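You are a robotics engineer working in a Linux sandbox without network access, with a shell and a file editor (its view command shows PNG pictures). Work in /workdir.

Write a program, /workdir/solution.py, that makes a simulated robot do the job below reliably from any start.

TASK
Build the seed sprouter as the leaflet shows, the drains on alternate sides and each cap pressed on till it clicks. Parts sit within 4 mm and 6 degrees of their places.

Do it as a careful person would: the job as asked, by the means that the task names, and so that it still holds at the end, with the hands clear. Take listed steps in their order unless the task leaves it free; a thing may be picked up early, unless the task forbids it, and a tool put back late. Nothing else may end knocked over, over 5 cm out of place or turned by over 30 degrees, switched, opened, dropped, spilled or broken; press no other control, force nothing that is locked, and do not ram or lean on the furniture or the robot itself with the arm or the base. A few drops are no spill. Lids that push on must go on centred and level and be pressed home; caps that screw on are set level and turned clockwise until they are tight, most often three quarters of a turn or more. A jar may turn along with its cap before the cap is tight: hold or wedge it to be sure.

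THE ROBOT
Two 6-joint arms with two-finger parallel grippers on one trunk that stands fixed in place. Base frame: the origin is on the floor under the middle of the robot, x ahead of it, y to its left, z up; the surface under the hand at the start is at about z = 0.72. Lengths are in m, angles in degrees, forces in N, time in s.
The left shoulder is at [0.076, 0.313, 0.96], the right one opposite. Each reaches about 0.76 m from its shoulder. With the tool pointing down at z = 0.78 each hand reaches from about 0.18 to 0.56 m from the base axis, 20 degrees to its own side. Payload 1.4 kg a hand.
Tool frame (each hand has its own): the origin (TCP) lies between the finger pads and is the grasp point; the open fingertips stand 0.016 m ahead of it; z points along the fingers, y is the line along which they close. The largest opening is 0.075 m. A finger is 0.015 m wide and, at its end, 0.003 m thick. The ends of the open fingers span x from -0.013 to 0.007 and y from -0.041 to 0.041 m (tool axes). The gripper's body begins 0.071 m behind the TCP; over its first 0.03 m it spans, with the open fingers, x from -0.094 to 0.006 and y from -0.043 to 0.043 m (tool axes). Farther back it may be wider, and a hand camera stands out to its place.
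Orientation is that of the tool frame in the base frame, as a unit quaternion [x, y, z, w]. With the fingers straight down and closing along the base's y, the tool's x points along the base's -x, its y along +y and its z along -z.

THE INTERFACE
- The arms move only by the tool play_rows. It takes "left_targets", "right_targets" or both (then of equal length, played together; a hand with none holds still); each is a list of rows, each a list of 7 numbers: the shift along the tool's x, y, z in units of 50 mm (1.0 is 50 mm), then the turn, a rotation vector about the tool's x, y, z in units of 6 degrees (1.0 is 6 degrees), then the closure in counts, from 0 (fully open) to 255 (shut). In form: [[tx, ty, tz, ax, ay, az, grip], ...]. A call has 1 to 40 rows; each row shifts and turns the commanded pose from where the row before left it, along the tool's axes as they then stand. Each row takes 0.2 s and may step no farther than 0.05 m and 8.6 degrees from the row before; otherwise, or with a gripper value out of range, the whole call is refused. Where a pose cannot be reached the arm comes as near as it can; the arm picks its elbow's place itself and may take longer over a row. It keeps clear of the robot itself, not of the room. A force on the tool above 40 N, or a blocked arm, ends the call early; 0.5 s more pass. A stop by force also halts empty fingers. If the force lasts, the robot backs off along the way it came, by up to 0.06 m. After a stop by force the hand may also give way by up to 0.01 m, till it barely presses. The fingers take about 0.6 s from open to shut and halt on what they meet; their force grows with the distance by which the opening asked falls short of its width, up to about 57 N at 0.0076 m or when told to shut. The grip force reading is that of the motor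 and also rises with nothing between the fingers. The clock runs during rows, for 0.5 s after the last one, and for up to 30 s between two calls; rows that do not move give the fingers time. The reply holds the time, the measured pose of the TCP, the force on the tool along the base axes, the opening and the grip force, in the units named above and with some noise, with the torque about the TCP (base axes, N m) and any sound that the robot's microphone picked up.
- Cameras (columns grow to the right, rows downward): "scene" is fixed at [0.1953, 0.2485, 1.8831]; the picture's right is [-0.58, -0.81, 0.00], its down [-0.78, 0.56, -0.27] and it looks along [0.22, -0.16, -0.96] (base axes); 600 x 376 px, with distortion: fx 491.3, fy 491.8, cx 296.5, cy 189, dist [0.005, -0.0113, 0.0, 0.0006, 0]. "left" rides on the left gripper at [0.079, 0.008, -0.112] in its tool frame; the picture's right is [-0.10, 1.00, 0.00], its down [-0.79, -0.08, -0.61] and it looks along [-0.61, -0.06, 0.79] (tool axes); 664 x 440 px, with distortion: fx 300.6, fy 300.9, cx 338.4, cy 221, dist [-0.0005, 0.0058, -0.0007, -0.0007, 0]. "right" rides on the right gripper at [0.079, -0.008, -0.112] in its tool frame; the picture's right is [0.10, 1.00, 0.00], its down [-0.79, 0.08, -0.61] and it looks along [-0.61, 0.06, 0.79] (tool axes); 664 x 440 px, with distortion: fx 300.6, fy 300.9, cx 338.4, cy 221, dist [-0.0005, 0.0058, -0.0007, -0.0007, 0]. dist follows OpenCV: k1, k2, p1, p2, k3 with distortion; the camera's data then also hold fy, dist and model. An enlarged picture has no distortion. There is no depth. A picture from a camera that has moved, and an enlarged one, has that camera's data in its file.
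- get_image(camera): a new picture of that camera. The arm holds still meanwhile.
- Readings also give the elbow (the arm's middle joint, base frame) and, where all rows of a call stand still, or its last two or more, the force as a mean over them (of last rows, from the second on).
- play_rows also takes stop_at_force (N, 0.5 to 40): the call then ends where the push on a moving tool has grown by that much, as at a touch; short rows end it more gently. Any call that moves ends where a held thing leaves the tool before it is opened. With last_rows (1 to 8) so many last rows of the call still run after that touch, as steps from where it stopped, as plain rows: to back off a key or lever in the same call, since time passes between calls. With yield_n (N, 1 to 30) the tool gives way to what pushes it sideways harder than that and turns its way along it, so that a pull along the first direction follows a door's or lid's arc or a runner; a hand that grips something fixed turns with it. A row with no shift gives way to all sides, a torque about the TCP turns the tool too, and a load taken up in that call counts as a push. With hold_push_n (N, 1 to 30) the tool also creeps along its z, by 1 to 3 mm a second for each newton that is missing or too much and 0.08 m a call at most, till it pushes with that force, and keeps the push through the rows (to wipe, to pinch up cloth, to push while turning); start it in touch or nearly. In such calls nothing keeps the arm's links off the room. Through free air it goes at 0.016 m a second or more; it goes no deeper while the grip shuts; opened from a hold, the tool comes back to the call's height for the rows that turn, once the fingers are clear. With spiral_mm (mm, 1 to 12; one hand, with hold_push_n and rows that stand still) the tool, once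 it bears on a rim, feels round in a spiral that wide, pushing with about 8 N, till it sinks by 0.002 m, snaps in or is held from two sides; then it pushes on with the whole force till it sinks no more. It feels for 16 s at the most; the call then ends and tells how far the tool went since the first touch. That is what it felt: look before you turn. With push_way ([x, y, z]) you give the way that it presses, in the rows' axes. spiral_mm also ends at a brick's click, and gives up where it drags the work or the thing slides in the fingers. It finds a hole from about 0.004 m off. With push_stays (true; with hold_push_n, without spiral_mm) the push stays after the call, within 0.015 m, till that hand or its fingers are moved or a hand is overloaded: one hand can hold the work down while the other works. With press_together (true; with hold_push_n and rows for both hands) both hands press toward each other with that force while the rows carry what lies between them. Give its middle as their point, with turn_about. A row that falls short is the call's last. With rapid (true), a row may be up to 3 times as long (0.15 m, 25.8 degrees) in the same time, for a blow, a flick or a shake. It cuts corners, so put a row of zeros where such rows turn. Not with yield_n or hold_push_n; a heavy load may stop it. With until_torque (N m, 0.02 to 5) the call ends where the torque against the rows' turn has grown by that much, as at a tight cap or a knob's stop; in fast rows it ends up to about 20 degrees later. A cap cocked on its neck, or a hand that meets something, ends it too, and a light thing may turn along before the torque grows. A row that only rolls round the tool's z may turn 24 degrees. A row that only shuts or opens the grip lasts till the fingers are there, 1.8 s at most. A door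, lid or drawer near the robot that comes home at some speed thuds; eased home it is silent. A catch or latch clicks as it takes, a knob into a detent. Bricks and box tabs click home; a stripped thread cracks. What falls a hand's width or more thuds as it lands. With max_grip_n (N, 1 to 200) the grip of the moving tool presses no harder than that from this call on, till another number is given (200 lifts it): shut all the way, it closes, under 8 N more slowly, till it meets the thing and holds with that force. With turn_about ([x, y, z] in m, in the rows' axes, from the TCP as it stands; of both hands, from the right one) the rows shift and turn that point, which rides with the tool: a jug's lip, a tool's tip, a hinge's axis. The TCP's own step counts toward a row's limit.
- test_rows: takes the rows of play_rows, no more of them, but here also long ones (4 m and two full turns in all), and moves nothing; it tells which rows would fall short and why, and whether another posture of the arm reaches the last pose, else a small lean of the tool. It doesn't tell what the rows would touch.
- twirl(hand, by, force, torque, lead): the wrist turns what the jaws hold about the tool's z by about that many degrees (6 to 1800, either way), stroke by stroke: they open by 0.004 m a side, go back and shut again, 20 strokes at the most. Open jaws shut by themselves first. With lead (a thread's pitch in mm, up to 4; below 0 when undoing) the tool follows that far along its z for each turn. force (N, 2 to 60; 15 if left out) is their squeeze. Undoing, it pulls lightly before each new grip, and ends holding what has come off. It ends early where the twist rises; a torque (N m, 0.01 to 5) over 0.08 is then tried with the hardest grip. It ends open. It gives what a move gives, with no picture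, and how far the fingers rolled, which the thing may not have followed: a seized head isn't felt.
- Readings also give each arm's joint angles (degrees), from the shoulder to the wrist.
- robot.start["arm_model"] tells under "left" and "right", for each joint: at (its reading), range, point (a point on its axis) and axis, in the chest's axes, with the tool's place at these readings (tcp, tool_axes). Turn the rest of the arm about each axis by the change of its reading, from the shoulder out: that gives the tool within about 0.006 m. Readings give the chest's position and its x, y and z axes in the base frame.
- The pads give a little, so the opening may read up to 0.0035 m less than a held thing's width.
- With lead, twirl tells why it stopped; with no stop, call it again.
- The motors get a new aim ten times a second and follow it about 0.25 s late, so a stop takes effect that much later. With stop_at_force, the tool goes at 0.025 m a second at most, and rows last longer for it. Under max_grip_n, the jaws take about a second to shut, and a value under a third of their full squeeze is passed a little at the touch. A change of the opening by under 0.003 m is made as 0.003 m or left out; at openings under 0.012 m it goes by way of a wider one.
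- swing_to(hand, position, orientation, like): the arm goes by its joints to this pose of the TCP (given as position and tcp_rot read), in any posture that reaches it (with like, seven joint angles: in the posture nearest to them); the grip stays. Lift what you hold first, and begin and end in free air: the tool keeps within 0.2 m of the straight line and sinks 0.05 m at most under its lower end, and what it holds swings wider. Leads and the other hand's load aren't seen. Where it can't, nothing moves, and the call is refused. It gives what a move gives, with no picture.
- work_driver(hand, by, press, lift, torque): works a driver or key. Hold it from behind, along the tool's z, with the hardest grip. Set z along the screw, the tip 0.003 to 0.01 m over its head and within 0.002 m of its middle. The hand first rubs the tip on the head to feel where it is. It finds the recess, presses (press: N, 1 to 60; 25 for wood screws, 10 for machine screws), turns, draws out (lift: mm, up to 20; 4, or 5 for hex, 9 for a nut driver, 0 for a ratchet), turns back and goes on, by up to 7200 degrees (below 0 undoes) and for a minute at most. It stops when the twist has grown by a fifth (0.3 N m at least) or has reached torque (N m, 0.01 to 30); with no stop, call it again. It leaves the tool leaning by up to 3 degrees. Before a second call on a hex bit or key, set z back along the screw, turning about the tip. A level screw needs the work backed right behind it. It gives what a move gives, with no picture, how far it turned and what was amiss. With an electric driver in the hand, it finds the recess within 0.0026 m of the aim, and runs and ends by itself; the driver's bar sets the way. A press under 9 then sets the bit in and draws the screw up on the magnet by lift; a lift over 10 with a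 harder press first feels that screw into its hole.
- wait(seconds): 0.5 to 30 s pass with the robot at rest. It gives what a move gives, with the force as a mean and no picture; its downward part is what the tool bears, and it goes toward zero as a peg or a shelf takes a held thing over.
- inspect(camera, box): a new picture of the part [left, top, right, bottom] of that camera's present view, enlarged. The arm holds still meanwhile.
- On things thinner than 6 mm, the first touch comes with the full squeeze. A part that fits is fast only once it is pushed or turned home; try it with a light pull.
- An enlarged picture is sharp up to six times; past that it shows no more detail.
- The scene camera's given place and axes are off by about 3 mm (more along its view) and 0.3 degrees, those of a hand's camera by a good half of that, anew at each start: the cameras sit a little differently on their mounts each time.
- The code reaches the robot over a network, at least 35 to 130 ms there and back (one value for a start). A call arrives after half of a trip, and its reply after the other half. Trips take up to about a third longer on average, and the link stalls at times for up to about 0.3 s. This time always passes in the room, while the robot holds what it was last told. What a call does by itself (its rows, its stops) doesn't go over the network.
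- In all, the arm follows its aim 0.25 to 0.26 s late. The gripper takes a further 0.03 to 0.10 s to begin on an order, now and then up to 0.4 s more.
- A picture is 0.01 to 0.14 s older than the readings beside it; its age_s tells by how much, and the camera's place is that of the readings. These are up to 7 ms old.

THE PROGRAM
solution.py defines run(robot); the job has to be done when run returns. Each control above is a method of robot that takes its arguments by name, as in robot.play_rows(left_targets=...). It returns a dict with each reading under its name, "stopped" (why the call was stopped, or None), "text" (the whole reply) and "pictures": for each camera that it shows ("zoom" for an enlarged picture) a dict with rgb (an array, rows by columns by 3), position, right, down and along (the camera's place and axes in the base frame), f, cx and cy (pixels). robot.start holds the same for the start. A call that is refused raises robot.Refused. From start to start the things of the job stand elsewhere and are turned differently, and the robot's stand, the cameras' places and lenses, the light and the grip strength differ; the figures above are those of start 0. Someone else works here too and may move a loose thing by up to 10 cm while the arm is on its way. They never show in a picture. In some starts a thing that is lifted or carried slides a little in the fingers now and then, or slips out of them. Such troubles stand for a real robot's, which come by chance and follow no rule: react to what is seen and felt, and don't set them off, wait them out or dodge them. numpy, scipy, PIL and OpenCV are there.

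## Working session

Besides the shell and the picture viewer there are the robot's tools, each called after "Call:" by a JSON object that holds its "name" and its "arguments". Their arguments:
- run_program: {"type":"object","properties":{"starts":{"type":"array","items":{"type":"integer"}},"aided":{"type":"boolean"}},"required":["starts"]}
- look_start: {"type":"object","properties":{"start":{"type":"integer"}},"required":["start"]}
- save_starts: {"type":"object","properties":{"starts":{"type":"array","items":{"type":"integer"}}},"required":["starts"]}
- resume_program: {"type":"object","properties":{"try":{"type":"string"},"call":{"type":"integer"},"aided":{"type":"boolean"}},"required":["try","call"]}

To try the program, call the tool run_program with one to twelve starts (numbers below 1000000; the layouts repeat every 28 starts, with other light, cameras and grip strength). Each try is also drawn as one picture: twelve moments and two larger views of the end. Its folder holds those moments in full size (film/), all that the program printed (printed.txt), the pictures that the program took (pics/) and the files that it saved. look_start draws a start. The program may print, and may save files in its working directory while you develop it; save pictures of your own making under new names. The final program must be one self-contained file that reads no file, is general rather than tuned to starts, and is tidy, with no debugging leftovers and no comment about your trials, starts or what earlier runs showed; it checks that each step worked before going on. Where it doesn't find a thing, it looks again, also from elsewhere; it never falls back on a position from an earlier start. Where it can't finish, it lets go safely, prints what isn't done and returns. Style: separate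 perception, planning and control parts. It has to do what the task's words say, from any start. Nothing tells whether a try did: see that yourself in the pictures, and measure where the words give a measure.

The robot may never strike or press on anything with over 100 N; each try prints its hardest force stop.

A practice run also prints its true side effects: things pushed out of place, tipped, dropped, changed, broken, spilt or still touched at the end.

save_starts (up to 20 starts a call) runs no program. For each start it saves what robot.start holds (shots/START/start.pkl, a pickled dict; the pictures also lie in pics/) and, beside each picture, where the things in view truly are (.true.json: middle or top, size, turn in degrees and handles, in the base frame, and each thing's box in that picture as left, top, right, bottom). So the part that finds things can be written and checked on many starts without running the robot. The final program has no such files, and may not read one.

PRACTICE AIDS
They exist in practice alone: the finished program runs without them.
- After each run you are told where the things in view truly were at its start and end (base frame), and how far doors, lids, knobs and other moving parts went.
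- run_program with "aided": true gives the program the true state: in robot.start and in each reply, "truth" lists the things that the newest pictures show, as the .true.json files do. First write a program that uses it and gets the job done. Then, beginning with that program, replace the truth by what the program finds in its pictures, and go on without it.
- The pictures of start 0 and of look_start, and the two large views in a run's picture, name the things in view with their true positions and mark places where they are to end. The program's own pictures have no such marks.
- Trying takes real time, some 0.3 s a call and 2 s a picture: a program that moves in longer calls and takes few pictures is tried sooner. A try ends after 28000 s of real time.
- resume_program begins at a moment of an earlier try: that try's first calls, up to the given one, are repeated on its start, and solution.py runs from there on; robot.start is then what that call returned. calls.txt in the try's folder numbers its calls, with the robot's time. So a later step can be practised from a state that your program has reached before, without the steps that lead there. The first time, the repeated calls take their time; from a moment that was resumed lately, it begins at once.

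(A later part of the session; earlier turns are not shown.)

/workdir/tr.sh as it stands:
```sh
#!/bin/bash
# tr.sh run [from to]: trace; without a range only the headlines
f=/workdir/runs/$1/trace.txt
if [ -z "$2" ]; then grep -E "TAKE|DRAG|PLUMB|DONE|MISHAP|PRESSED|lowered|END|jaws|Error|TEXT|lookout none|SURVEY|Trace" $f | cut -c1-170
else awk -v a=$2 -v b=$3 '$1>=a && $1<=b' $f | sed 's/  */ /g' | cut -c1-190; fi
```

```bash
cd /workdir && ./tr.sh 022_start61 284 297 | grep -v "loosen"; echo; ./tr.sh 022_start65 280 325 | grep -v loosen
```

```text
 284 319.2 play r 2 d=5.0 g255 (461.7 115.2 143.2) F [-0.3, 0.9, 1.8] o=1.6 
 284 319.2 inch [-0. -0. -5.] lag 0.7
 285 320.2 play r 2 d=5.0 g255 (460.7 115.0 136.9) F [0.6, 0.9, 0.7] o=1.6 
 285 320.2 inch [-0. -0. -5.] lag -0.6
 286 321.1 play r 2 d=5.0 g255 (461.3 115.7 132.4) F [1.6, 1.8, 0.6] o=1.6 
 286 321.1 inch [-0. -0. -5.] lag -0.1
 287 322.1 play r 2 d=5.0 g255 (461.2 115.2 127.8) F [0.8, 0.3, 0.8] o=1.6 
 287 322.1 inch [-0. -0. -2.4] lag 0.3
 288 323.1 play r 2 d=2.4 g255 (461.4 115.5 126.0) F [0.1, -0.8, 2.7] o=1.6 
 288 323.1 inch [-0. -0. -2.] lag 1.0
 289 324.1 play r 2 d=2.0 g255 (461.6 115.4 125.8) F [3.0, 2.7, 7.2] o=1.6 
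 289 324.1 lowered [0.2 -0.1 -0.2|0.1 0.0 -0.1] lag 2.8
 290 324.1 fit r x1.2 seed tray n146 m0.77 0.78 r0.79 s0.78 [-0.1 -0.0 -0.3|-0.0 0.0 0.0] sd [1.1 1.1 1.1|0.4 0.4 0.4]
 290 324.1 fit r x1.2 seed tray n146 m0.77 0.78 r0.79 s0.78 [-0.1 -0.0 -0.3|-0.0 0.0 0.0] sd [4.4 4.4 1.1|0.4 0.4 2.9]
 291 324.1 fit l x3.1 seed tray n140 m0.91 0.82 r0.60 s0.81 [0.0 0.1 -0.2|-0.0 -0.1 0.1] sd [0.4 0.5 0.5|0.2 0.2 0.2]
 291 324.1 fit l x3.1 seed tray n140 m0.91 0.82 r0.61 s0.81 [-0.0 0.2 -0.1|-0.0 -0.1 0.1] sd [4.3 4.3 0.5|0.3 0.3 2.8]
 291 324.1 fit l x3.1 divider n67 m0.89 0.45 r0.00 s0.75 [-0.1 -0.0 0.1|-0.1 -0.0 -0.0] sd [0.6 0.7 0.6|0.6 0.4 0.4]
 291 324.1 fit l x3.1 divider n59 m0.79 0.23 r0.00 s0.61 [0.8 0.0 0.2|-0.1 3.1 -0.2] sd [4.3 0.8 4.3|0.8 7.0 0.7]
 291 324.1 fit l x3.1 divider n61 m0.89 0.36 r0.00 s0.71 [-4.3 -0.1 0.1|-0.2 2.0 -0.1] sd [4.3 0.8 4.3|0.8 7.0 0.7]
 291 324.1 fit l x3.1 divider n63 m0.89 0.34 r0.00 s0.70 [-0.5 0.1 0.2|-0.2 0.9 0.1] sd [4.3 0.8 4.3|0.8 7.0 0.7]
 291 324.1 fit l x3.1 divider n67 m0.89 0.35 r0.00 s0.71 [-0.3 0.2 0.2|-0.1 -0.0 0.0] sd [4.3 0.8 4.3|0.8 7.0 0.7]
 291 324.1 fit l x3.1 divider n63 m0.88 0.34 r0.00 s0.70 [0.5 0.4 0.3|0.0 -1.1 0.1] sd [4.3 0.8 4.3|0.8 7.0 0.7]
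 291 324.1 fit l x3.1 divider n63 m0.85 0.63 r0.00 s0.77 [3.2 -0.2 0.1|-0.5 -1.9 -0.1] sd [4.3 0.8 4.3|0.8 7.0 0.7]
 291 324.1 fit l x3.1 divider n63 m0.82 0.62 r0.00 s0.76 [10.8 -0.0 0.0|-0.3 -3.0 -0.2] sd [4.3 0.8 4.3|0.8 7.0 0.7]
 291 324.1 let go at [0.5 0.2 -0.6|-0.0 -0.1 -0.1]
 292 325.8 play r 2 d=0.0 g207 (461.4 115.1 124.7) F [0.5, 0.2, 0.7] o=13.8 
 293 327.8 play r 7 d=61.7 g207 (462.1 114.8 180.9) F [-1.9, -1.4, -1.2] o=13.8 
 294 327.8 fit l x3.1 seed tray n168 m0.95 0.79 r0.62 s0.82 [-0.1 0.0 -0.0|-0.0 0.0 0.0] sd [0.4 0.5 0.4|0.2 0.2 0.2]
 294 327.8 fit l x3.1 seed tray n168 m0.95 0.79 r0.62 s0.82 [-0.1 0.0 -0.0|-0.0 0.0 0.0] sd [4.3 4.3 0.5|0.3 0.3 2.8]
 295 327.8 fit l x5.4 divider n88 m0.92 0.65 r0.00 s0.83 [-0.6 0.3 0.3|-1.0 0.2 0.1] sd [1.5 1.6 1.5|1.5 1.5 1.5]
 295 327.8 fit l x5.4 divider n76 m0.98 0.65 r0.00 s0.87 [-3.3 -0.5 0.5|-4.1 -0.6 1.2] sd [4.0 3.2 3.2|3.2 3.2 3.2]
 295 327.8 fit l x5.4 divider n82 m0.97 0.65 r0.00 s0.86 [-2.9 -0.3 0.7|-4.0 -0.2 0.6] sd [4.0 3.2 3.2|3.2 3.2 3.2]
 295 327.8 fit l x5.4 divider n84 m0.98 0.81 r0.00 s0.92 [0.1 -0.1 0.9|-4.1 -0.6 1.1] sd [4.0 3.2 3.2|3.2 3.2 3.2]
 295 327.8 fit l x5.4 divider n88 m0.99 0.91 r0.00 s0.96 [-1.0 -0.2 0.8|-4.1 0.1 0.2] sd [4.0 3.2 3.2|3.2 3.2 3.2]
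 295 327.8 fit l x5.4 divider n84 m0.99 0.92 r0.00 s0.96 [0.6 -0.1 1.0|-4.3 -0.0 0.4] sd [4.0 3.2 3.2|3.2 3.2 3.2]
 295 327.8 fit l x5.4 divider n78 m0.99 0.75 r0.00 s0.91 [0.2 -0.1 1.0|-4.2 0.3 0.0] sd [4.0 3.2 3.2|3.2 3.2 3.2]
 295 327.8 fit l x5.4 divider n74 m0.99 0.75 r0.00 s0.91 [2.0 -0.0 1.1|-4.3 -0.0 0.4] sd [4.0 3.2 3.2|3.2 3.2 3.2]
 296 327.8 fit r x2.6 divider n80 m0.90 0.94 r0.00 s0.92 [-0.5 1.5 0.4|3.2 0.0 0.1] sd [2.4 2.9 2.3|1.4 1.9 2.5]
 296 327.8 MISHAP the divider does not sit right
 296 327.8 TAKE divider (467,99,84.3 y90.1 t1.5) left lean 10 cost 1.2 
 297 333.3 play r 20 d=500.6 g207 (285.6 -342.2 277.7) F [3.1, 0.4, 0.4] o=13.8 

 280 320.5 play r 2 d=5.0 g255 (422.9 -51.6 119.0) F [-1.7, -1.7, 1.3] o=1.8 
 280 320.5 inch [-0. -0. -5.] lag -0.3
 281 321.5 play r 2 d=5.0 g255 (423.0 -51.5 113.3) F [-0.8, 0.6, 1.8] o=1.8 
 281 321.5 inch [-0. -0. -5.] lag -1.0
 282 322.5 play r 2 d=5.0 g255 (422.8 -51.8 108.9) F [-0.2, 0.3, 1.1] o=1.8 
 282 322.5 inch [-0. -0. -2.] lag -0.4
 283 323.5 play r 2 d=2.0 g255 (423.3 -51.6 107.9) F [-1.4, -0.4, 3.0] o=1.8 
 283 323.5 inch [-0. -0. -2.] lag 0.6
 284 324.5 play r 2 d=2.0 g255 (423.2 -51.7 107.5) F [3.2, 1.9, 8.3] o=1.8 
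 284 324.5 lowered [-0.2 -0.4 -1.0|0.1 0.1 -0.1] lag 2.2
 285 324.5 fit r x1.3 seed tray n132 m0.93 0.77 r0.78 s0.85 [0.1 -1.1 -0.6|0.0 0.0 -0.0] sd [1.1 1.1 1.0|0.4 0.4 0.4]
 285 324.5 fit r x1.3 seed tray n132 m0.93 0.77 r0.78 s0.85 [0.1 -1.1 -0.6|0.0 0.0 -0.0] sd [4.4 4.4 1.1|0.4 0.4 2.9]
 286 324.5 fit l x3.0 seed tray n144 m0.89 0.78 r0.52 s0.77 [0.2 0.2 -0.0|-0.1 0.0 0.0] sd [0.4 0.5 0.4|0.2 0.2 0.2]
 286 324.5 fit l x3.0 seed tray n144 m0.89 0.79 r0.51 s0.77 [0.2 0.2 -0.0|-0.0 0.0 0.0] sd [4.3 4.3 0.5|0.3 0.3 2.8]
 286 324.5 fit l x3.0 divider n66 m0.83 0.00 r0.00 s0.83 [0.1 -0.0 0.2|-0.4 0.0 0.0] sd [0.6 0.6 0.6|0.6 0.4 0.4]
 286 324.5 fit l x3.0 divider n58 m0.76 0.17 r0.00 s0.56 [0.1 -0.2 0.2|-0.5 2.5 -0.2] sd [4.2 0.8 4.3|0.8 7.0 0.7]
 286 324.5 fit l x3.0 divider n61 m0.86 0.32 r0.00 s0.68 [-3.9 -0.0 0.3|-0.6 1.6 0.1] sd [4.2 0.8 4.3|0.8 7.0 0.7]
 286 324.5 fit l x3.0 divider n62 m0.84 0.47 r0.00 s0.72 [0.5 -0.0 0.2|-0.6 0.7 0.1] sd [4.2 0.8 4.3|0.8 7.0 0.7]
 286 324.5 fit l x3.0 divider n65 m0.85 0.94 r0.00 s0.88 [0.5 -0.2 0.1|-0.6 0.2 -0.3] sd [4.2 0.8 4.3|0.8 7.0 0.7]
 286 324.5 fit l x3.0 divider n63 m0.85 0.76 r0.00 s0.82 [0.8 -0.4 0.0|-0.6 -0.6 -0.2] sd [4.2 0.8 4.3|0.8 7.0 0.7]
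 286 324.5 fit l x3.0 divider n63 m0.85 0.75 r0.00 s0.82 [8.4 -0.3 0.1|-0.6 -1.4 -0.2] sd [4.2 0.8 4.3|0.8 7.0 0.7]
 286 324.5 fit l x3.0 divider n65 m0.71 0.26 r0.00 s0.56 [-0.6 -0.0 0.2|-0.5 -2.3 -0.0] sd [4.2 0.8 4.3|0.8 7.0 0.7]
 286 324.5 let go at [-0.3 -0.2 -0.8|-0.0 0.0 0.0]
 287 327.1 play r 2 d=0.0 g207 (423.3 -51.2 108.4) F [0.2, -0.8, 0.8] o=13.8 
 288 329.1 play r 7 d=63.1 g207 (422.9 -51.4 164.3) F [-0.1, 0.7, -2.3] o=13.8 
 289 329.1 fit l x2.9 seed tray n164 m0.93 0.77 r0.57 s0.80 [0.3 0.2 0.1|-0.0 0.0 0.0] sd [0.4 0.4 0.4|0.2 0.2 0.2]
 289 329.1 fit l x2.9 seed tray n164 m0.92 0.78 r0.57 s0.80 [0.3 0.2 0.1|-0.0 0.0 0.0] sd [4.3 4.3 0.5|0.3 0.3 2.8]
 290 329.1 fit l x4.5 divider n88 m0.96 0.92 r0.00 s0.95 [-0.1 -0.8 0.6|-3.6 0.1 -0.0] sd [1.5 1.5 1.5|1.5 1.5 1.5]
 291 329.1 fit r x2.0 divider n88 m0.88 0.46 r0.00 s0.74 [1.2 0.8 -0.0|0.8 -0.2 0.0] sd [1.8 1.8 1.6|1.1 0.9 1.2]
 291 329.1 fit r x2.0 divider n70 m0.93 0.75 r0.00 s0.87 [-1.2 2.3 -2.9|4.2 0.7 0.1] sd [4.0 3.4 3.3|3.0 3.0 3.1]
 291 329.1 fit r x2.0 divider n76 m0.92 0.38 r0.00 s0.74 [-3.1 1.0 -2.9|0.9 -1.1 0.0] sd [4.0 3.4 3.3|3.0 3.0 3.1]
 291 329.1 fit r x2.0 divider n78 m0.95 0.00 r0.00 s0.95 [0.7 0.3 -2.5|-0.7 0.0 0.1] sd [4.0 3.4 3.3|3.0 3.0 3.1]
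 291 329.1 fit r x2.0 divider n80 m0.94 0.00 r0.00 s0.94 [0.0 0.3 -2.5|-0.6 -0.0 0.1] sd [4.0 3.4 3.3|3.0 3.0 3.1]
 291 329.1 fit r x2.0 divider n78 m0.93 0.44 r0.00 s0.77 [0.0 0.5 -2.5|-0.2 0.2 0.1] sd [4.0 3.4 3.3|3.0 3.0 3.1]
 291 329.1 fit r x2.0 divider n72 m0.94 0.81 r0.00 s0.90 [-0.7 1.8 -2.9|3.3 0.7 0.0] sd [4.0 3.4 3.3|3.0 3.0 3.1]
 291 329.1 fit r x2.0 divider n68 m0.95 0.66 r0.00 s0.85 [0.9 1.8 -2.2|3.5 0.3 0.0] sd [4.0 3.4 3.3|3.0 3.0 3.1]
 291 329.1 MISHAP the divider does not sit right
 291 329.1 TAKE divider (430,-52,84.5 y89.9 t2.5) left lean 20 cost 2.0 
 292 333.6 play r 13 d=339.6 g207 (288.2 -338.8 272.5) F [2.3, -1.0, 1.2] o=13.8 
 293 334.8 play l 2 d=0.0 g194 (424.2 114.5 266.3) F [-0.1, 0.5, 0.1] o=17.9 
 294 337.7 play l 11 d=182.0 g194 (427.5 -56.0 185.3) F [-4.2, 4.6, -1.1] o=17.9 
 295 337.7 fit l x2.4 divider n82 m0.96 1.00 r0.00 s0.97 [-0.2 -1.3 1.9|-1.5 -0.2 -0.1] sd [3.5 2.8 3.5|2.9 2.9 0.8]
 296 337.7 fit s x6.2 water tray n176 m0.93 0.81 r0.84 s0.88 [-0.1 -0.4 0.3|0.1 -0.1 -0.0] sd [0.7 1.6 1.3|0.2 0.3 0.3]
 296 337.7 fit s x6.2 water tray n176 m0.93 0.81 r0.84 s0.88 [-0.2 -0.5 0.3|0.1 -0.1 -0.0] sd [4.3 4.5 1.3|0.3 0.3 2.8]
 297 340.3 play l 8 d=40.3 g194 (423.2 -52.3 145.6) F [1.8, -2.2, -0.1] o=17.9 
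 298 340.3 fit l x1.9 divider n86 m0.98 0.39 r0.00 s0.78 [0.1 1.3 1.7|0.3 0.4 0.1] sd [3.3 1.5 3.4|1.0 2.7 0.5]
 298 340.3 fit l x1.9 divider n76 m0.92 0.72 r0.00 s0.85 [-2.4 0.0 0.9|-2.7 0.3 0.2] sd [4.4 4.5 5.4|3.0 3.9 2.9]
 298 340.3 fit l x1.9 divider n80 m0.90 0.77 r0.00 s0.86 [-0.9 0.2 2.5|-2.8 -2.2 0.4] sd [4.4 4.5 5.4|3.0 3.9 2.9]
 298 340.3 fit l x1.9 divider n82 m0.97 0.85 r0.00 s0.93 [-2.1 0.1 2.4|-2.9 -0.2 0.2] sd [4.4 4.5 5.4|3.0 3.9 2.9]
 298 340.3 fit l x1.9 divider n88 m0.97 1.00 r0.00 s0.98 [-2.9 0.1 1.9|-2.8 -1.4 0.3] sd [4.4 4.5 5.4|3.0 3.9 2.9]
 298 340.3 fit l x1.9 divider n87 m0.98 1.00 r0.00 s0.99 [-0.5 0.1 1.8|-2.8 0.0 0.1] sd [4.4 4.5 5.4|3.0 3.9 2.9]
 298 340.3 fit l x1.9 divider n80 m0.99 0.93 r0.00 s0.97 [-1.1 0.0 1.5|-2.8 0.0 0.1] sd [4.4 4.5 5.4|3.0 3.9 2.9]
 298 340.3 fit l x1.9 divider n76 m0.99 0.95 r0.00 s0.98 [-0.4 0.1 1.7|-2.8 -0.5 0.2] sd [4.4 4.5 5.4|3.0 3.9 2.9]
 299 342.7 play l 7 d=2.8 g194 (420.2 -54.0 144.8) F [0.2, -0.2, 1.1] o=17.9 
 300 342.7 fit l x1.8 divider n72 m0.94 0.53 r0.00 s0.80 [-1.9 0.3 1.9|-0.3 0.0 0.0] sd [2.8 1.2 2.6|0.9 3.2 0.6]
 300 342.7 fit l x1.8 divider n76 m0.96 0.75 r0.00 s0.89 [-2.0 0.3 1.7|-0.2 -0.1 0.1] sd [2.8 1.2 2.6|0.9 3.2 0.6]
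 300 342.7 fit l x1.8 divider n78 m0.98 0.29 r0.00 s0.75 [-0.3 0.4 1.5|0.0 1.0 -0.1] sd [2.8 1.2 2.6|0.9 3.2 0.6]
 300 342.7 fit l x1.8 divider n82 m0.99 0.95 r0.00 s0.98 [-0.1 -0.3 0.8|-1.5 0.5 0.0] sd [2.8 1.2 2.6|0.9 3.2 0.6]
 300 342.7 fit l x1.8 divider n86 m0.99 0.97 r0.00 s0.99 [-0.3 -0.4 -0.1|-1.6 -0.0 0.1] sd [2.8 1.2 2.6|0.9 3.2 0.6]
 300 342.7 fit l x1.8 divider n82 m0.99 0.83 r0.00 s0.94 [0.2 -0.4 -0.7|-1.5 -0.4 0.2] sd [2.8 1.2 2.6|0.9 3.2 0.6]
 300 342.7 fit l x1.8 divider n84 m0.94 0.98 r0.00 s0.95 [0.5 -0.4 -1.3|-1.5 -1.0 0.2] sd [2.8 1.2 2.6|0.9 3.2 0.6]
 300 342.7 vague divider 4.9
 300 342.7 FORGET divider (425,-53,84.9 y90.0 t7.1)
 300 342.7 MISHAP the divider cannot be made out
 301 342.7 fit l x1.6 seed tray n148 m0.94 0.81 r0.73 s0.86 [0.7 1.4 -0.3|0.2 -0.1 0.3] sd [2.2 1.7 2.0|0.6 0.6 0.5]
 302 342.7 fit l x4.0 lid n104 m0.97 0.56 r0.00 s0.83 [0.0 0.1 0.9|-0.1 -0.1 0.0] sd [2.1 1.7 2.6|0.4 0.4 0.4]
 303 342.7 fit l x1.0 divider n86 m0.97 0.89 r0.00 s0.94 [-0.7 -0.0 -0.2|-0.0 0.0 -0.0] sd [4.4 4.0 2.3|0.2 0.3 3.0]
 304 342.7 fit l x1.8 divider n86 m0.98 0.85 r0.00 s0.94 [-0.7 0.1 0.6|-0.1 0.0 0.1] sd [4.2 0.6 2.3|0.2 0.3 0.8]
 304 342.7 ADD divider (422,-52,85.5 y89.9 t0.1) 
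 304 342.7 TAKE divider (420,-52,86.4 y89.9 t0.5) right lean 30 cost 2.4 
 305 351.1 play l 17 d=440.5 g194 (288.6 342.4 270.5) F [1.8, 0.2, 1.8] o=17.9 
 306 352.2 play r 2 d=0.0 g194 (287.1 -338.1 272.0) F [0.0, 0.2, 0.6] o=17.9 
 307 355.4 play r 13 d=329.9 g194 (416.6 -51.3 181.6) F [-2.7, -3.6, -1.5] o=17.9 
 308 355.4 fit r x2.3 divider n70 m0.77 0.64 r0.00 s0.73 [-1.2 1.3 0.2|0.4 -0.9 0.4] sd [4.2 2.4 3.7|1.2 4.3 0.9]
 308 355.4 fit r x2.3 divider n74 m0.77 0.75 r0.00 s0.76 [0.1 0.6 0.5|-0.0 0.4 0.1] sd [4.2 2.4 3.7|1.2 4.3 0.9]
 308 355.4 fit r x2.3 divider n79 m0.90 0.99 r0.00 s0.93 [-0.7 0.5 1.3|0.2 -0.1 0.2] sd [4.2 2.4 3.7|1.2 4.3 0.9]
 308 355.4 fit r x2.3 divider n80 m0.94 0.99 r0.00 s0.96 [-0.7 0.2 1.0|0.4 0.2 -0.1] sd [4.2 2.4 3.7|1.2 4.3 0.9]
 308 355.4 fit r x2.3 divider n76 m0.94 0.95 r0.00 s0.94 [0.0 -0.2 -0.4|0.7 1.4 -0.4] sd [4.2 2.4 3.7|1.2 4.3 0.9]
 308 355.4 fit r x2.3 divider n70 m0.96 0.93 r0.00 s0.95 [0.8 -0.6 -1.5|1.0 2.3 -0.8] sd [4.2 2.4 3.7|1.2 4.3 0.9]
 308 355.4 fit r x2.3 divider n68 m0.95 0.90 r0.00 s0.93 [4.3 -1.1 -1.1|1.3 3.2 -1.2] sd [4.2 2.4 3.7|1.2 4.3 0.9]
 309 355.4 fit s x6.2 water tray n176 m0.94 0.80 r0.85 s0.88 [-0.1 -0.3 0.2|0.0 -0.0 -0.0] sd [0.6 1.3 1.1|0.2 0.2 0.2]
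 309 355.4 fit s x6.2 water tray n176 m0.94 0.80 r0.84 s0.88 [-0.1 -0.3 0.3|0.0 -0.0 -0.0] sd [4.3 4.4 1.2|0.3 0.3 2.8]
 310 358.2 play r 8 d=40.7 g194 (419.8 -52.5 141.5) F [0.6, 0.7, 1.3] o=17.9 
 311 358.2 fit r x2.0 divider n76 m0.91 0.00 r0.00 s0.91 [-2.5 -0.6 2.4|0.1 -0.2 0.1] sd [2.8 1.3 2.4|0.8 2.6 0.4]
 311 358.2 fit r x2.0 divider n80 m0.94 0.78 r0.00 s0.89 [-0.8 -0.7 2.1|0.1 0.8 0.1] sd [2.8 1.3 2.4|0.8 2.6 0.4]
 311 358.2 fit r x2.0 divider n82 m0.97 1.00 r0.00 s0.98 [-0.6 -0.8 1.4|0.2 0.4 -0.0] sd [2.8 1.3 2.4|0.8 2.6 0.4]
 311 358.2 fit r x2.0 divider n84 m0.97 1.00 r0.00 s0.98 [-0.3 -0.8 0.2|0.3 0.3 -0.1] sd [2.8 1.3 2.4|0.8 2.6 0.4]
 311 358.2 fit r x2.0 divider n82 m0.97 0.89 r0.00 s0.94 [0.2 -0.8 -1.0|0.4 0.2 -0.1] sd [2.8 1.3 2.4|0.8 2.6 0.4]
 311 358.2 fit r x2.0 divider n80 m0.95 0.90 r0.00 s0.93 [0.9 -0.8 -1.2|0.5 -0.4 -0.2] sd [2.8 1.3 2.4|0.8 2.6 0.4]
 311 358.2 fit r x2.0 divider n80 m0.92 0.89 r0.00 s0.91 [1.5 -0.8 -2.4|0.6 -0.5 -0.3] sd [2.8 1.3 2.4|0.8 2.6 0.4]
 311 358.2 vague divider 4.3
 311 358.2 FORGET divider (421,-52,86.4 y89.8 t0.5)
 311 358.2 MISHAP the divider cannot be made out
 312 358.2 fit l x1.0 fallen divider n84 m0.61 0.57 r0.00 s0.60 [0.3 1.5 -0.1|0.3 0.6 2.2] sd [5.1 4.5 2.9|0.6 0.6 3.0]
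 312 358.2 fit l x1.0 fallen divider n84 m0.61 0.53 r0.00 s0.58 [-0.8 1.9 0.0|0.2 0.5 1.6] sd [5.1 4.5 2.9|0.6 0.6 3.0]
 312 358.2 fit l x1.0 fallen divider n84 m0.66 0.52 r0.00 s0.61 [-2.5 2.8 -0.2|0.0 0.1 1.0] sd [5.1 4.5 2.9|0.6 0.6 3.0]
 312 358.2 fit l x1.0 fallen divider n84 m0.68 0.50 r0.00 s0.62 [-2.6 2.9 -0.2|0.0 0.1 0.7] sd [5.1 4.5 2.9|0.6 0.6 3.0]
 312 358.2 fit l x1.0 fallen divider n84 m0.69 0.51 r0.00 s0.63 [-2.4 2.9 -0.2|0.1 0.2 0.3] sd [5.1 4.5 2.9|0.6 0.6 3.0]
 312 358.2 fit l x1.0 fallen divider n84 m0.70 0.52 r0.00 s0.64 [-2.0 2.5 -0.3|0.1 0.2 0.3] sd [5.1 4.5 2.9|0.6 0.6 3.0]
 312 358.2 fit l x1.0 fallen divider n84 m0.71 0.54 r0.00 s0.65 [-1.5 2.3 -0.4|0.2 0.3 0.1] sd [5.1 4.5 2.9|0.6 0.6 3.0]
 312 358.2 fit l x1.0 fallen divider n84 m0.57 0.48 r0.00 s0.54 [-1.2 2.6 1.1|-1.7 1.3 1.8] sd [5.5 5.2 4.0|4.0 4.0 3.2]
 312 358.2 fit l x1.0 fallen divider n84 m0.57 0.49 r0.00 s0.54 [-1.2 2.3 1.2|-1.4 1.3 2.2] sd [5.5 5.2 4.0|4.0 4.0 3.2]
 312 358.2 fit l x1.0 fallen divider n84 m0.56 0.50 r0.00 s0.54 [-1.0 2.4 1.7|-0.9 1.4 1.4] sd [5.5 5.2 4.0|4.0 4.0 3.2]
 312 358.2 fit l x1.0 fallen divider n84 m0.57 0.51 r0.00 s0.55 [-0.7 2.1 1.9|-0.4 1.4 1.5] sd [5.5 5.2 4.0|4.0 4.0 3.2]
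 312 358.2 fit l x1.0 fallen divider n84 m0.62 0.57 r0.00 s0.60 [-3.6 3.4 -2.8|-3.8 -4.4 1.8] sd [5.5 5.2 4.0|4.0 4.0 3.2]
 312 358.2 fit l x1.0 fallen divider n84 m0.64 0.58 r0.00 s0.62 [-3.2 3.2 -2.3|-3.3 -4.3 1.6] sd [5.5 5.2 4.0|4.0 4.0 3.2]
 312 358.2 fit l x1.0 fallen divider n84 m0.65 0.58 r0.00 s0.63 [-2.7 2.9 -2.2|-2.9 -3.9 1.4] sd [5.5 5.2 4.0|4.0 4.0 3.2]
 312 358.2 fit l x1.0 fallen divider n84 m0.87 0.67 r0.00 s0.80 [-0.1 -6.7 4.3|-0.3 -0.8 0.8] sd [5.5 5.2 4.0|4.0 4.0 3.2]
 312 358.2 fit l x1.0 fallen divider n84 m0.86 0.68 r0.00 s0.80 [0.3 -6.8 4.4|-0.6 -0.2 0.6] sd [5.5 5.2 4.0|4.0 4.0 3.2]
 312 358.2 fit l x1.0 fallen divider n84 m0.81 0.67 r0.00 s0.76 [0.3 2.1 6.3|-1.7 0.3 -0.2] sd [5.5 5.2 4.0|4.0 4.0 3.2]
 312 358.2 fit l x1.0 fallen divider n84 m0.83 0.68 r0.00 s0.78 [0.6 1.9 6.3|-1.5 0.5 -0.3] sd [5.5 5.2 4.0|4.0 4.0 3.2]
 312 358.2 fit l x1.0 fallen divider n84 m0.85 0.69 r0.00 s0.79 [1.0 1.6 6.3|-1.3 0.6 -0.4] sd [5.5 5.2 4.0|4.0 4.0 3.2]
 312 358.2 fit l x1.0 fallen divider n84 m0.82 0.61 r0.00 s0.75 [-0.8 2.1 2.5|-3.4 -3.0 0.3] sd [5.5 5.2 4.0|4.0 4.0 3.2]
 312 358.2 fit l x1.0 fallen divider n84 m0.83 0.62 r0.00 s0.76 [-0.5 1.9 2.6|-3.3 -2.7 0.1] sd [5.5 5.2 4.0|4.0 4.0 3.2]
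 312 358.2 fit l x1.0 fallen divider n84 m0.63 0.54 r0.00 s0.60 [-3.3 2.9 -2.6|-3.8 1.2 1.7] sd [5.5 5.2 4.0|4.0 4.0 3.2]
 312 358.2 fit l x1.0 fallen divider n84 m0.64 0.55 r0.00 s0.61 [-2.9 2.6 -2.5|-3.4 1.8 1.6] sd [5.5 5.2 4.0|4.0 4.0 3.2]
 312 358.2 fit l x1.0 fallen divider n84 m0.66 0.56 r0.00 s0.62 [-2.5 2.3 -2.4|-3.0 2.4 1.6] sd [5.5 5.2 4.0|4.0 4.0 3.2]
 312 358.2 fit l x1.0 fallen divider n84 m0.66 0.56 r0.00 s0.62 [-1.7 1.8 -2.5|-2.4 3.0 2.2] sd [5.5 5.2 4.0|4.0 4.0 3.2]
 312 358.2 fit l x1.0 fallen divider n84 m0.66 0.57 r0.00 s0.63 [-1.3 1.5 -2.4|-2.0 3.6 2.1] sd [5.5 5.2 4.0|4.0 4.0 3.2]
 312 358.2 fit l x1.0 fallen divider n84 m0.67 0.56 r0.00 s0.63 [-0.8 1.1 -2.3|-1.7 4.1 2.1] sd [5.5 5.2 4.0|4.0 4.0 3.2]
 312 358.2 fit l x1.0 fallen divider n84 m0.67 0.56 r0.00 s0.63 [-0.3 0.7 -2.2|-1.3 4.6 2.1] sd [5.5 5.2 4.0|4.0 4.0 3.2]
 312 358.2 fit l x1.0 fallen divider n84 m0.71 0.71 r0.00 s0.71 [-1.2 2.8 1.9|-4.4 -3.3 0.9] sd [5.5 5.2 4.0|4.0 4.0 3.2]
 312 358.2 fit l x1.0 fallen divider n84 m0.72 0.70 r0.00 s0.72 [-1.3 2.8 2.2|-4.1 -3.3 0.4] sd [5.5 5.2 4.0|4.0 4.0 3.2]
 312 358.2 fit l x1.0 fallen divider n84 m0.74 0.70 r0.00 s0.73 [-1.2 2.6 2.3|-3.8 -3.2 0.1] sd [5.5 5.2 4.0|4.0 4.0 3.2]
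 312 358.2 fit l x1.0 fallen divider n84 m0.76 0.70 r0.00 s0.74 [-1.0 2.4 2.4|-3.7 -3.0 -0.2] sd [5.5 5.2 4.0|4.0 4.0 3.2]
 312 358.2 fit l x1.0 fallen divider n84 m0.79 0.73 r0.00 s0.77 [-1.4 2.5 0.9|-3.1 -1.3 -0.3] sd [5.5 5.2 4.0|4.0 4.0 3.2]
 312 358.2 fit l x1.0 fallen divider n84 m0.81 0.72 r0.00 s0.78 [-1.1 2.2 0.9|-2.8 -1.2 -0.5] sd [5.5 5.2 4.0|4.0 4.0 3.2]
 312 358.2 fit l x1.0 fallen divider n84 m0.82 0.73 r0.00 s0.79 [-0.6 1.9 0.8|-2.6 -1.2 -0.7] sd [5.5 5.2 4.0|4.0 4.0 3.2]
 312 358.2 fit l x1.0 fallen divider n84 m0.70 0.67 r0.00 s0.69 [-2.0 -4.3 -0.4|-0.5 3.3 -3.6] sd [5.5 5.2 4.0|4.0 4.0 3.2]
 312 358.2 fit l x1.0 fallen divider n84 m0.67 0.66 r0.00 s0.67 [-1.9 -4.4 -0.2|-0.6 3.8 -3.5] sd [5.5 5.2 4.0|4.0 4.0 3.2]
 312 358.2 fit l x1.0 fallen divider n84 m0.67 0.65 r0.00 s0.67 [-1.9 -4.5 0.0|-0.6 4.1 -3.4] sd [5.5 5.2 4.0|4.0 4.0 3.2]
 312 358.2 fit l x1.0 fallen divider n84 m0.67 0.67 r0.00 s0.67 [-1.8 -4.8 0.4|-0.5 4.6 -3.0] sd [5.5 5.2 4.0|4.0 4.0 3.2]
 312 358.2 fit l x1.0 fallen divider n84 m0.78 0.62 r0.00 s0.73 [-3.9 -6.2 1.1|-2.8 5.2 2.7] sd [5.5 5.2 4.0|4.0 4.0 3.2]
 312 358.2 fit l x1.0 fallen divider n84 m0.78 0.60 r0.00 s0.72 [-3.8 -6.1 1.1|-1.9 4.8 2.6] sd [5.5 5.2 4.0|4.0 4.0 3.2]
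 312 358.2 fit l x1.0 fallen divider n84 m0.79 0.59 r0.00 s0.72 [-3.4 -6.2 1.2|-1.4 4.9 2.4] sd [5.5 5.2 4.0|4.0 4.0 3.2]
 312 358.2 fit l x1.0 fallen divider n84 m0.80 0.84 r0.00 s0.81 [-2.3 -6.0 0.9|3.9 1.8 2.3] sd [5.5 5.2 4.0|4.0 4.0 3.2]
 312 358.2 fit l x1.0 fallen divider n84 m0.79 0.83 r0.00 s0.80 [-2.0 -6.0 0.9|4.2 1.8 2.1] sd [5.5 5.2 4.0|4.0 4.0 3.2]
 312 358.2 fit l x1.0 fallen divider n84 m0.78 0.82 r0.00 s0.79 [-1.5 -6.1 0.9|4.1 2.1 2.0] sd [5.5 5.2 4.0|4.0 4.0 3.2]
 312 358.2 fit l x1.0 fallen divider n84 m0.77 0.82 r0.00 s0.79 [-1.3 -6.1 1.0|4.1 2.4 1.8] sd [5.5 5.2 4.0|4.0 4.0 3.2]
 312 358.2 fit l x1.0 fallen divider n84 m0.70 0.75 r0.00 s0.72 [1.6 1.3 6.3|2.8 -3.0 0.8] sd [5.5 5.2 4.0|4.0 4.0 3.2]
 312 358.2 fit l x1.0 fallen divider n84 m0.72 0.75 r0.00 s0.73 [1.8 1.2 6.5|3.0 -2.8 0.4] sd [5.5 5.2 4.0|4.0 4.0 3.2]
 312 358.2 fit l x1.0 fallen divider n84 m0.72 0.74 r0.00 s0.73 [2.1 1.1 6.5|3.1 -2.3 0.4] sd [5.5 5.2 4.0|4.0 4.0 3.2]
 312 358.2 fit l x1.0 fallen divider n84 m0.68 0.53 r0.00 s0.63 [-0.3 -3.9 3.4|-1.2 3.0 -0.6] sd [5.5 5.2 4.0|4.0 4.0 3.2]
 312 358.2 fit l x1.0 fallen divider n84 m0.68 0.50 r0.00 s0.62 [-0.4 -3.8 3.1|-1.3 2.6 -0.6] sd [5.5 5.2 4.0|4.0 4.0 3.2]
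 312 358.2 fit l x1.0 fallen divider n84 m0.68 0.50 r0.00 s0.62 [0.0 -4.0 3.7|-0.6 2.4 -0.5] sd [5.5 5.2 4.0|4.0 4.0 3.2]
 312 358.2 fit l x1.0 fallen divider n84 m0.63 0.47 r0.00 s0.58 [-1.7 -2.8 0.4|-1.9 -0.4 -1.1] sd [5.5 5.2 4.0|4.0 4.0 3.2]
 312 358.2 fit l x1.0 fallen divider n84 m0.63 0.46 r0.00 s0.57 [-1.5 -2.8 0.4|-1.5 -0.4 -1.4] sd [5.5 5.2 4.0|4.0 4.0 3.2]
 312 358.2 fit l x1.0 fallen divider n84 m0.63 0.45 r0.00 s0.57 [-1.2 -3.0 0.5|-0.8 -0.7 -1.3] sd [5.5 5.2 4.0|4.0 4.0 3.2]
 312 358.2 fit l x1.0 fallen divider n84 m0.62 0.45 r0.00 s0.56 [-1.2 -3.1 0.8|-0.6 -0.6 -1.1] sd [5.5 5.2 4.0|4.0 4.0 3.2]
 312 358.2 fit l x1.0 fallen divider n84 m0.71 0.67 r0.00 s0.69 [-0.9 -2.0 0.1|3.2 -0.3 -2.7] sd [5.5 5.2 4.0|4.0 4.0 3.2]
 312 358.2 fit l x1.0 fallen divider n84 m0.69 0.65 r0.00 s0.68 [-0.7 -2.0 0.3|3.1 -0.1 -2.7] sd [5.5 5.2 4.0|4.0 4.0 3.2]
 312 358.2 fit l x1.0 fallen divider n84 m0.68 0.63 r0.00 s0.66 [-0.5 -2.0 0.6|2.9 0.1 -2.8] sd [5.5 5.2 4.0|4.0 4.0 3.2]
 312 358.2 fit l x1.0 fallen divider n84 m0.68 0.61 r0.00 s0.66 [-0.5 -2.0 0.4|2.7 1.0 -2.8] sd [5.5 5.2 4.0|4.0 4.0 3.2]
 312 358.2 fit l x1.0 fallen divider n84 m0.68 0.58 r0.00 s0.65 [-0.2 -2.2 0.7|1.6 1.4 -2.7] sd [5.5 5.2 4.0|4.0 4.0 3.2]
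 312 358.2 fit l x1.0 fallen divider n84 m0.66 0.57 r0.00 s0.63 [0.5 -2.6 2.6|-0.3 0.0 -2.6] sd [5.5 5.2 4.0|4.0 4.0 3.2]
 312 358.2 fit l x1.0 fallen divider n84 m0.65 0.55 r0.00 s0.61 [0.7 -2.7 3.0|-0.9 0.4 -2.6] sd [5.5 5.2 4.0|4.0 4.0 3.2]
 313 358.2 fit l x6.1 fallen divider n84 m0.46 0.27 r0.00 s0.40 [-2.1 0.0 -0.0|-5.5 3.9 1.4] sd [4.8 3.3 3.4|3.7 3.1 2.4]
 313 358.2 fit l x6.1 fallen divider n84 m0.46 0.25 r0.00 s0.39 [-1.6 -0.1 -0.2|-4.9 3.6 1.3] sd [4.8 3.3 3.4|3.7 3.1 2.4]
 313 358.2 fit l x6.1 fallen divider n84 m0.47 0.26 r0.00 s0.40 [-0.6 -0.6 -0.3|-3.2 3.1 1.1] sd [4.8 3.3 3.4|3.7 3.1 2.4]
 313 358.2 fit l x6.1 fallen divider n84 m0.45 0.21 r0.00 s0.37 [-0.2 -0.8 -0.6|-2.5 2.5 1.1] sd [4.8 3.3 3.4|3.7 3.1 2.4]
 313 358.2 fit l x6.1 fallen divider n84 m0.43 0.20 r0.00 s0.36 [-0.7 -0.1 0.1|-2.0 2.3 1.0] sd [4.8 3.3 3.4|3.7 3.1 2.4]
 313 358.2 fit l x6.1 fallen divider n84 m0.47 0.20 r0.00 s0.38 [-1.3 0.6 0.5|-4.4 3.7 1.1] sd [4.8 3.3 3.4|3.7 3.1 2.4]
 313 358.2 fit l x6.1 fallen divider n84 m0.40 0.23 r0.00 s0.35 [-1.1 -0.2 -1.2|-0.1 0.7 0.9] sd [4.8 3.3 3.4|3.7 3.1 2.4]
 314 358.2 fit r x1.5 seed tray n152 m0.94 0.86 r0.80 s0.88 [-0.2 0.2 0.2|-0.1 -0.1 -0.1] sd [2.0 0.9 1.6|0.5 0.6 0.5]
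 315 358.2 fit r x1.0 divider n84 m0.77 0.89 r0.00 s0.81 [-3.9 -0.2 1.6|0.3 0.0 0.0] sd [4.7 4.0 2.3|0.4 0.4 3.0]
 315 358.2 fit r x1.0 divider n88 m0.84 0.24 r0.00 s0.64 [-4.0 -4.2 8.1|2.0 3.1 0.3] sd [5.6 5.0 3.8|4.0 4.0 3.2]
 315 358.2 fit r x1.0 divider n88 m0.86 0.90 r0.00 s0.88 [-3.1 1.3 7.4|-5.6 2.8 0.4] sd [5.6 5.0 3.8|4.0 4.0 3.2]
 316 358.2 fit r x2.0 divider n82 m0.98 0.71 r0.00 s0.89 [-1.8 0.1 0.8|-0.1 -0.0 -0.1] sd [4.6 0.5 2.3|0.4 0.4 0.9]
 316 358.2 ADD divider (417,-52,87.6 y89.8 t0.2) 
 316 358.2 TAKE divider (417,-52,87.7 y89.8 t0.1) right lean 10 cost 1.5 
 317 368.7 play r 5 d=44.3 g194 (407.1 -52.4 184.7) F [-4.5, -3.4, -1.0] o=17.9 
 318 368.7 fit r x1.9 divider n86 m0.79 0.53 r0.00 s0.71 [1.3 0.0 -1.7|1.0 -0.2 0.4] sd [5.2 2.1 4.4|1.1 2.1 0.6]
 318 368.7 fit r x1.9 divider n80 m0.82 0.67 r0.00 s0.77 [-4.2 0.1 -0.8|1.4 -0.2 0.4] sd [4.7 4.7 4.1|1.1 1.9 2.9]
 318 368.7 fit r x1.9 divider n82 m0.82 0.88 r0.00 s0.84 [0.7 -0.0 0.2|1.2 -0.1 0.4] sd [4.7 4.7 4.1|1.1 1.9 2.9]
 318 368.7 fit r x1.9 divider n88 m0.82 0.90 r0.00 s0.85 [0.5 0.0 -0.7|1.2 -0.5 0.4] sd [4.7 4.7 4.1|1.1 1.9 2.9]
 318 368.7 fit r x1.9 divider n88 m0.80 0.63 r0.00 s0.74 [-0.9 -0.1 5.0|0.8 1.4 0.1] sd [4.7 4.7 4.1|1.1 1.9 2.9]
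 318 368.7 fit r x1.9 divider n84 m0.73 0.62 r0.00 s0.70 [1.7 -0.0 1.1|1.0 0.7 0.3] sd [4.7 4.7 4.1|1.1 1.9 2.9]
 318 368.7 fit r x1.9 divider n81 m0.70 0.78 r0.00 s0.72 [-0.2 0.0 -1.5|1.1 -0.8 0.3] sd [4.7 4.7 4.1|1.1 1.9 2.9]
 318 368.7 fit r x1.9 divider n76 m0.67 0.79 r0.00 s0.71 [-1.0 0.0 -2.0|1.0 -0.8 0.3] sd [4.7 4.7 4.1|1.1 1.9 2.9]
 319 370.9 play r 6 d=7.5 g194 (415.0 -53.5 183.2) F [-0.3, 0.4, 0.8] o=17.9 
 320 370.9 fit r x2.0 divider n88 m0.90 0.90 r0.00 s0.90 [-0.5 0.2 1.7|-0.5 0.6 -0.3] sd [2.8 1.0 4.2|0.8 2.0 0.4]
 320 370.9 fit r x2.0 divider n80 m0.79 0.68 r0.00 s0.75 [-0.7 0.1 2.1|-0.5 0.8 -0.3] sd [4.3 4.4 4.1|0.9 2.0 2.9]
 320 370.9 fit r x2.0 divider n80 m0.86 0.73 r0.00 s0.82 [-1.4 0.1 1.6|-0.5 0.2 -0.4] sd [4.3 4.4 4.1|0.9 2.0 2.9]
 320 370.9 fit r x2.0 divider n84 m0.89 0.89 r0.00 s0.89 [-1.1 0.2 1.6|-0.4 0.6 -0.4] sd [4.3 4.4 4.1|0.9 2.0 2.9]
 320 370.9 fit r x2.0 divider n88 m0.92 0.86 r0.00 s0.90 [-1.4 0.2 1.4|-0.5 0.2 -0.4] sd [4.3 4.4 4.1|0.9 2.0 2.9]
 320 370.9 fit r x2.0 divider n86 m0.94 0.69 r0.00 s0.85 [2.2 0.2 2.2|-0.4 0.8 -0.3] sd [4.3 4.4 4.1|0.9 2.0 2.9]
 320 370.9 fit r x2.0 divider n85 m0.89 0.94 r0.00 s0.91 [1.9 0.3 2.3|-0.5 0.6 -0.3] sd [4.3 4.4 4.1|0.9 2.0 2.9]
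 320 370.9 fit r x2.0 divider n76 m0.87 0.91 r0.00 s0.89 [-2.5 0.4 -0.2|-0.6 -0.1 -0.4] sd [4.3 4.4 4.1|0.9 2.0 2.9]
 321 370.9 fit r x2.9 water tray n75 m0.95 0.90 r0.63 s0.86 [-0.4 -0.9 0.3|-0.1 -0.1 0.0] sd [2.8 2.3 2.3|0.5 0.6 0.5]
 321 370.9 fit r x2.9 water tray n75 m0.95 0.89 r0.63 s0.85 [-0.4 -0.8 0.4|-0.1 -0.2 0.1] sd [5.1 4.8 2.3|0.6 0.6 2.9]
 322 373.6 play r 7 d=39.5 g194 (414.2 -53.5 143.8) F [-0.5, -0.5, 0.8] o=17.9 
 323 373.6 fit r x1.9 divider n88 m0.95 0.89 r0.00 s0.93 [-0.8 0.0 0.9|-0.2 -0.1 -0.1] sd [2.6 1.3 3.8|0.7 1.9 0.4]
 323 373.6 vague divider 2.8
 324 375.8 play r 7 d=29.6 g194 (412.8 -50.9 113.2) F [-3.9, -2.6, -0.4] o=17.9 
 325 377.6 play r 6 d=1.8 g194 (412.9 -51.5 114.3) F [0.7, -0.1, 1.4] o=17.9 
```

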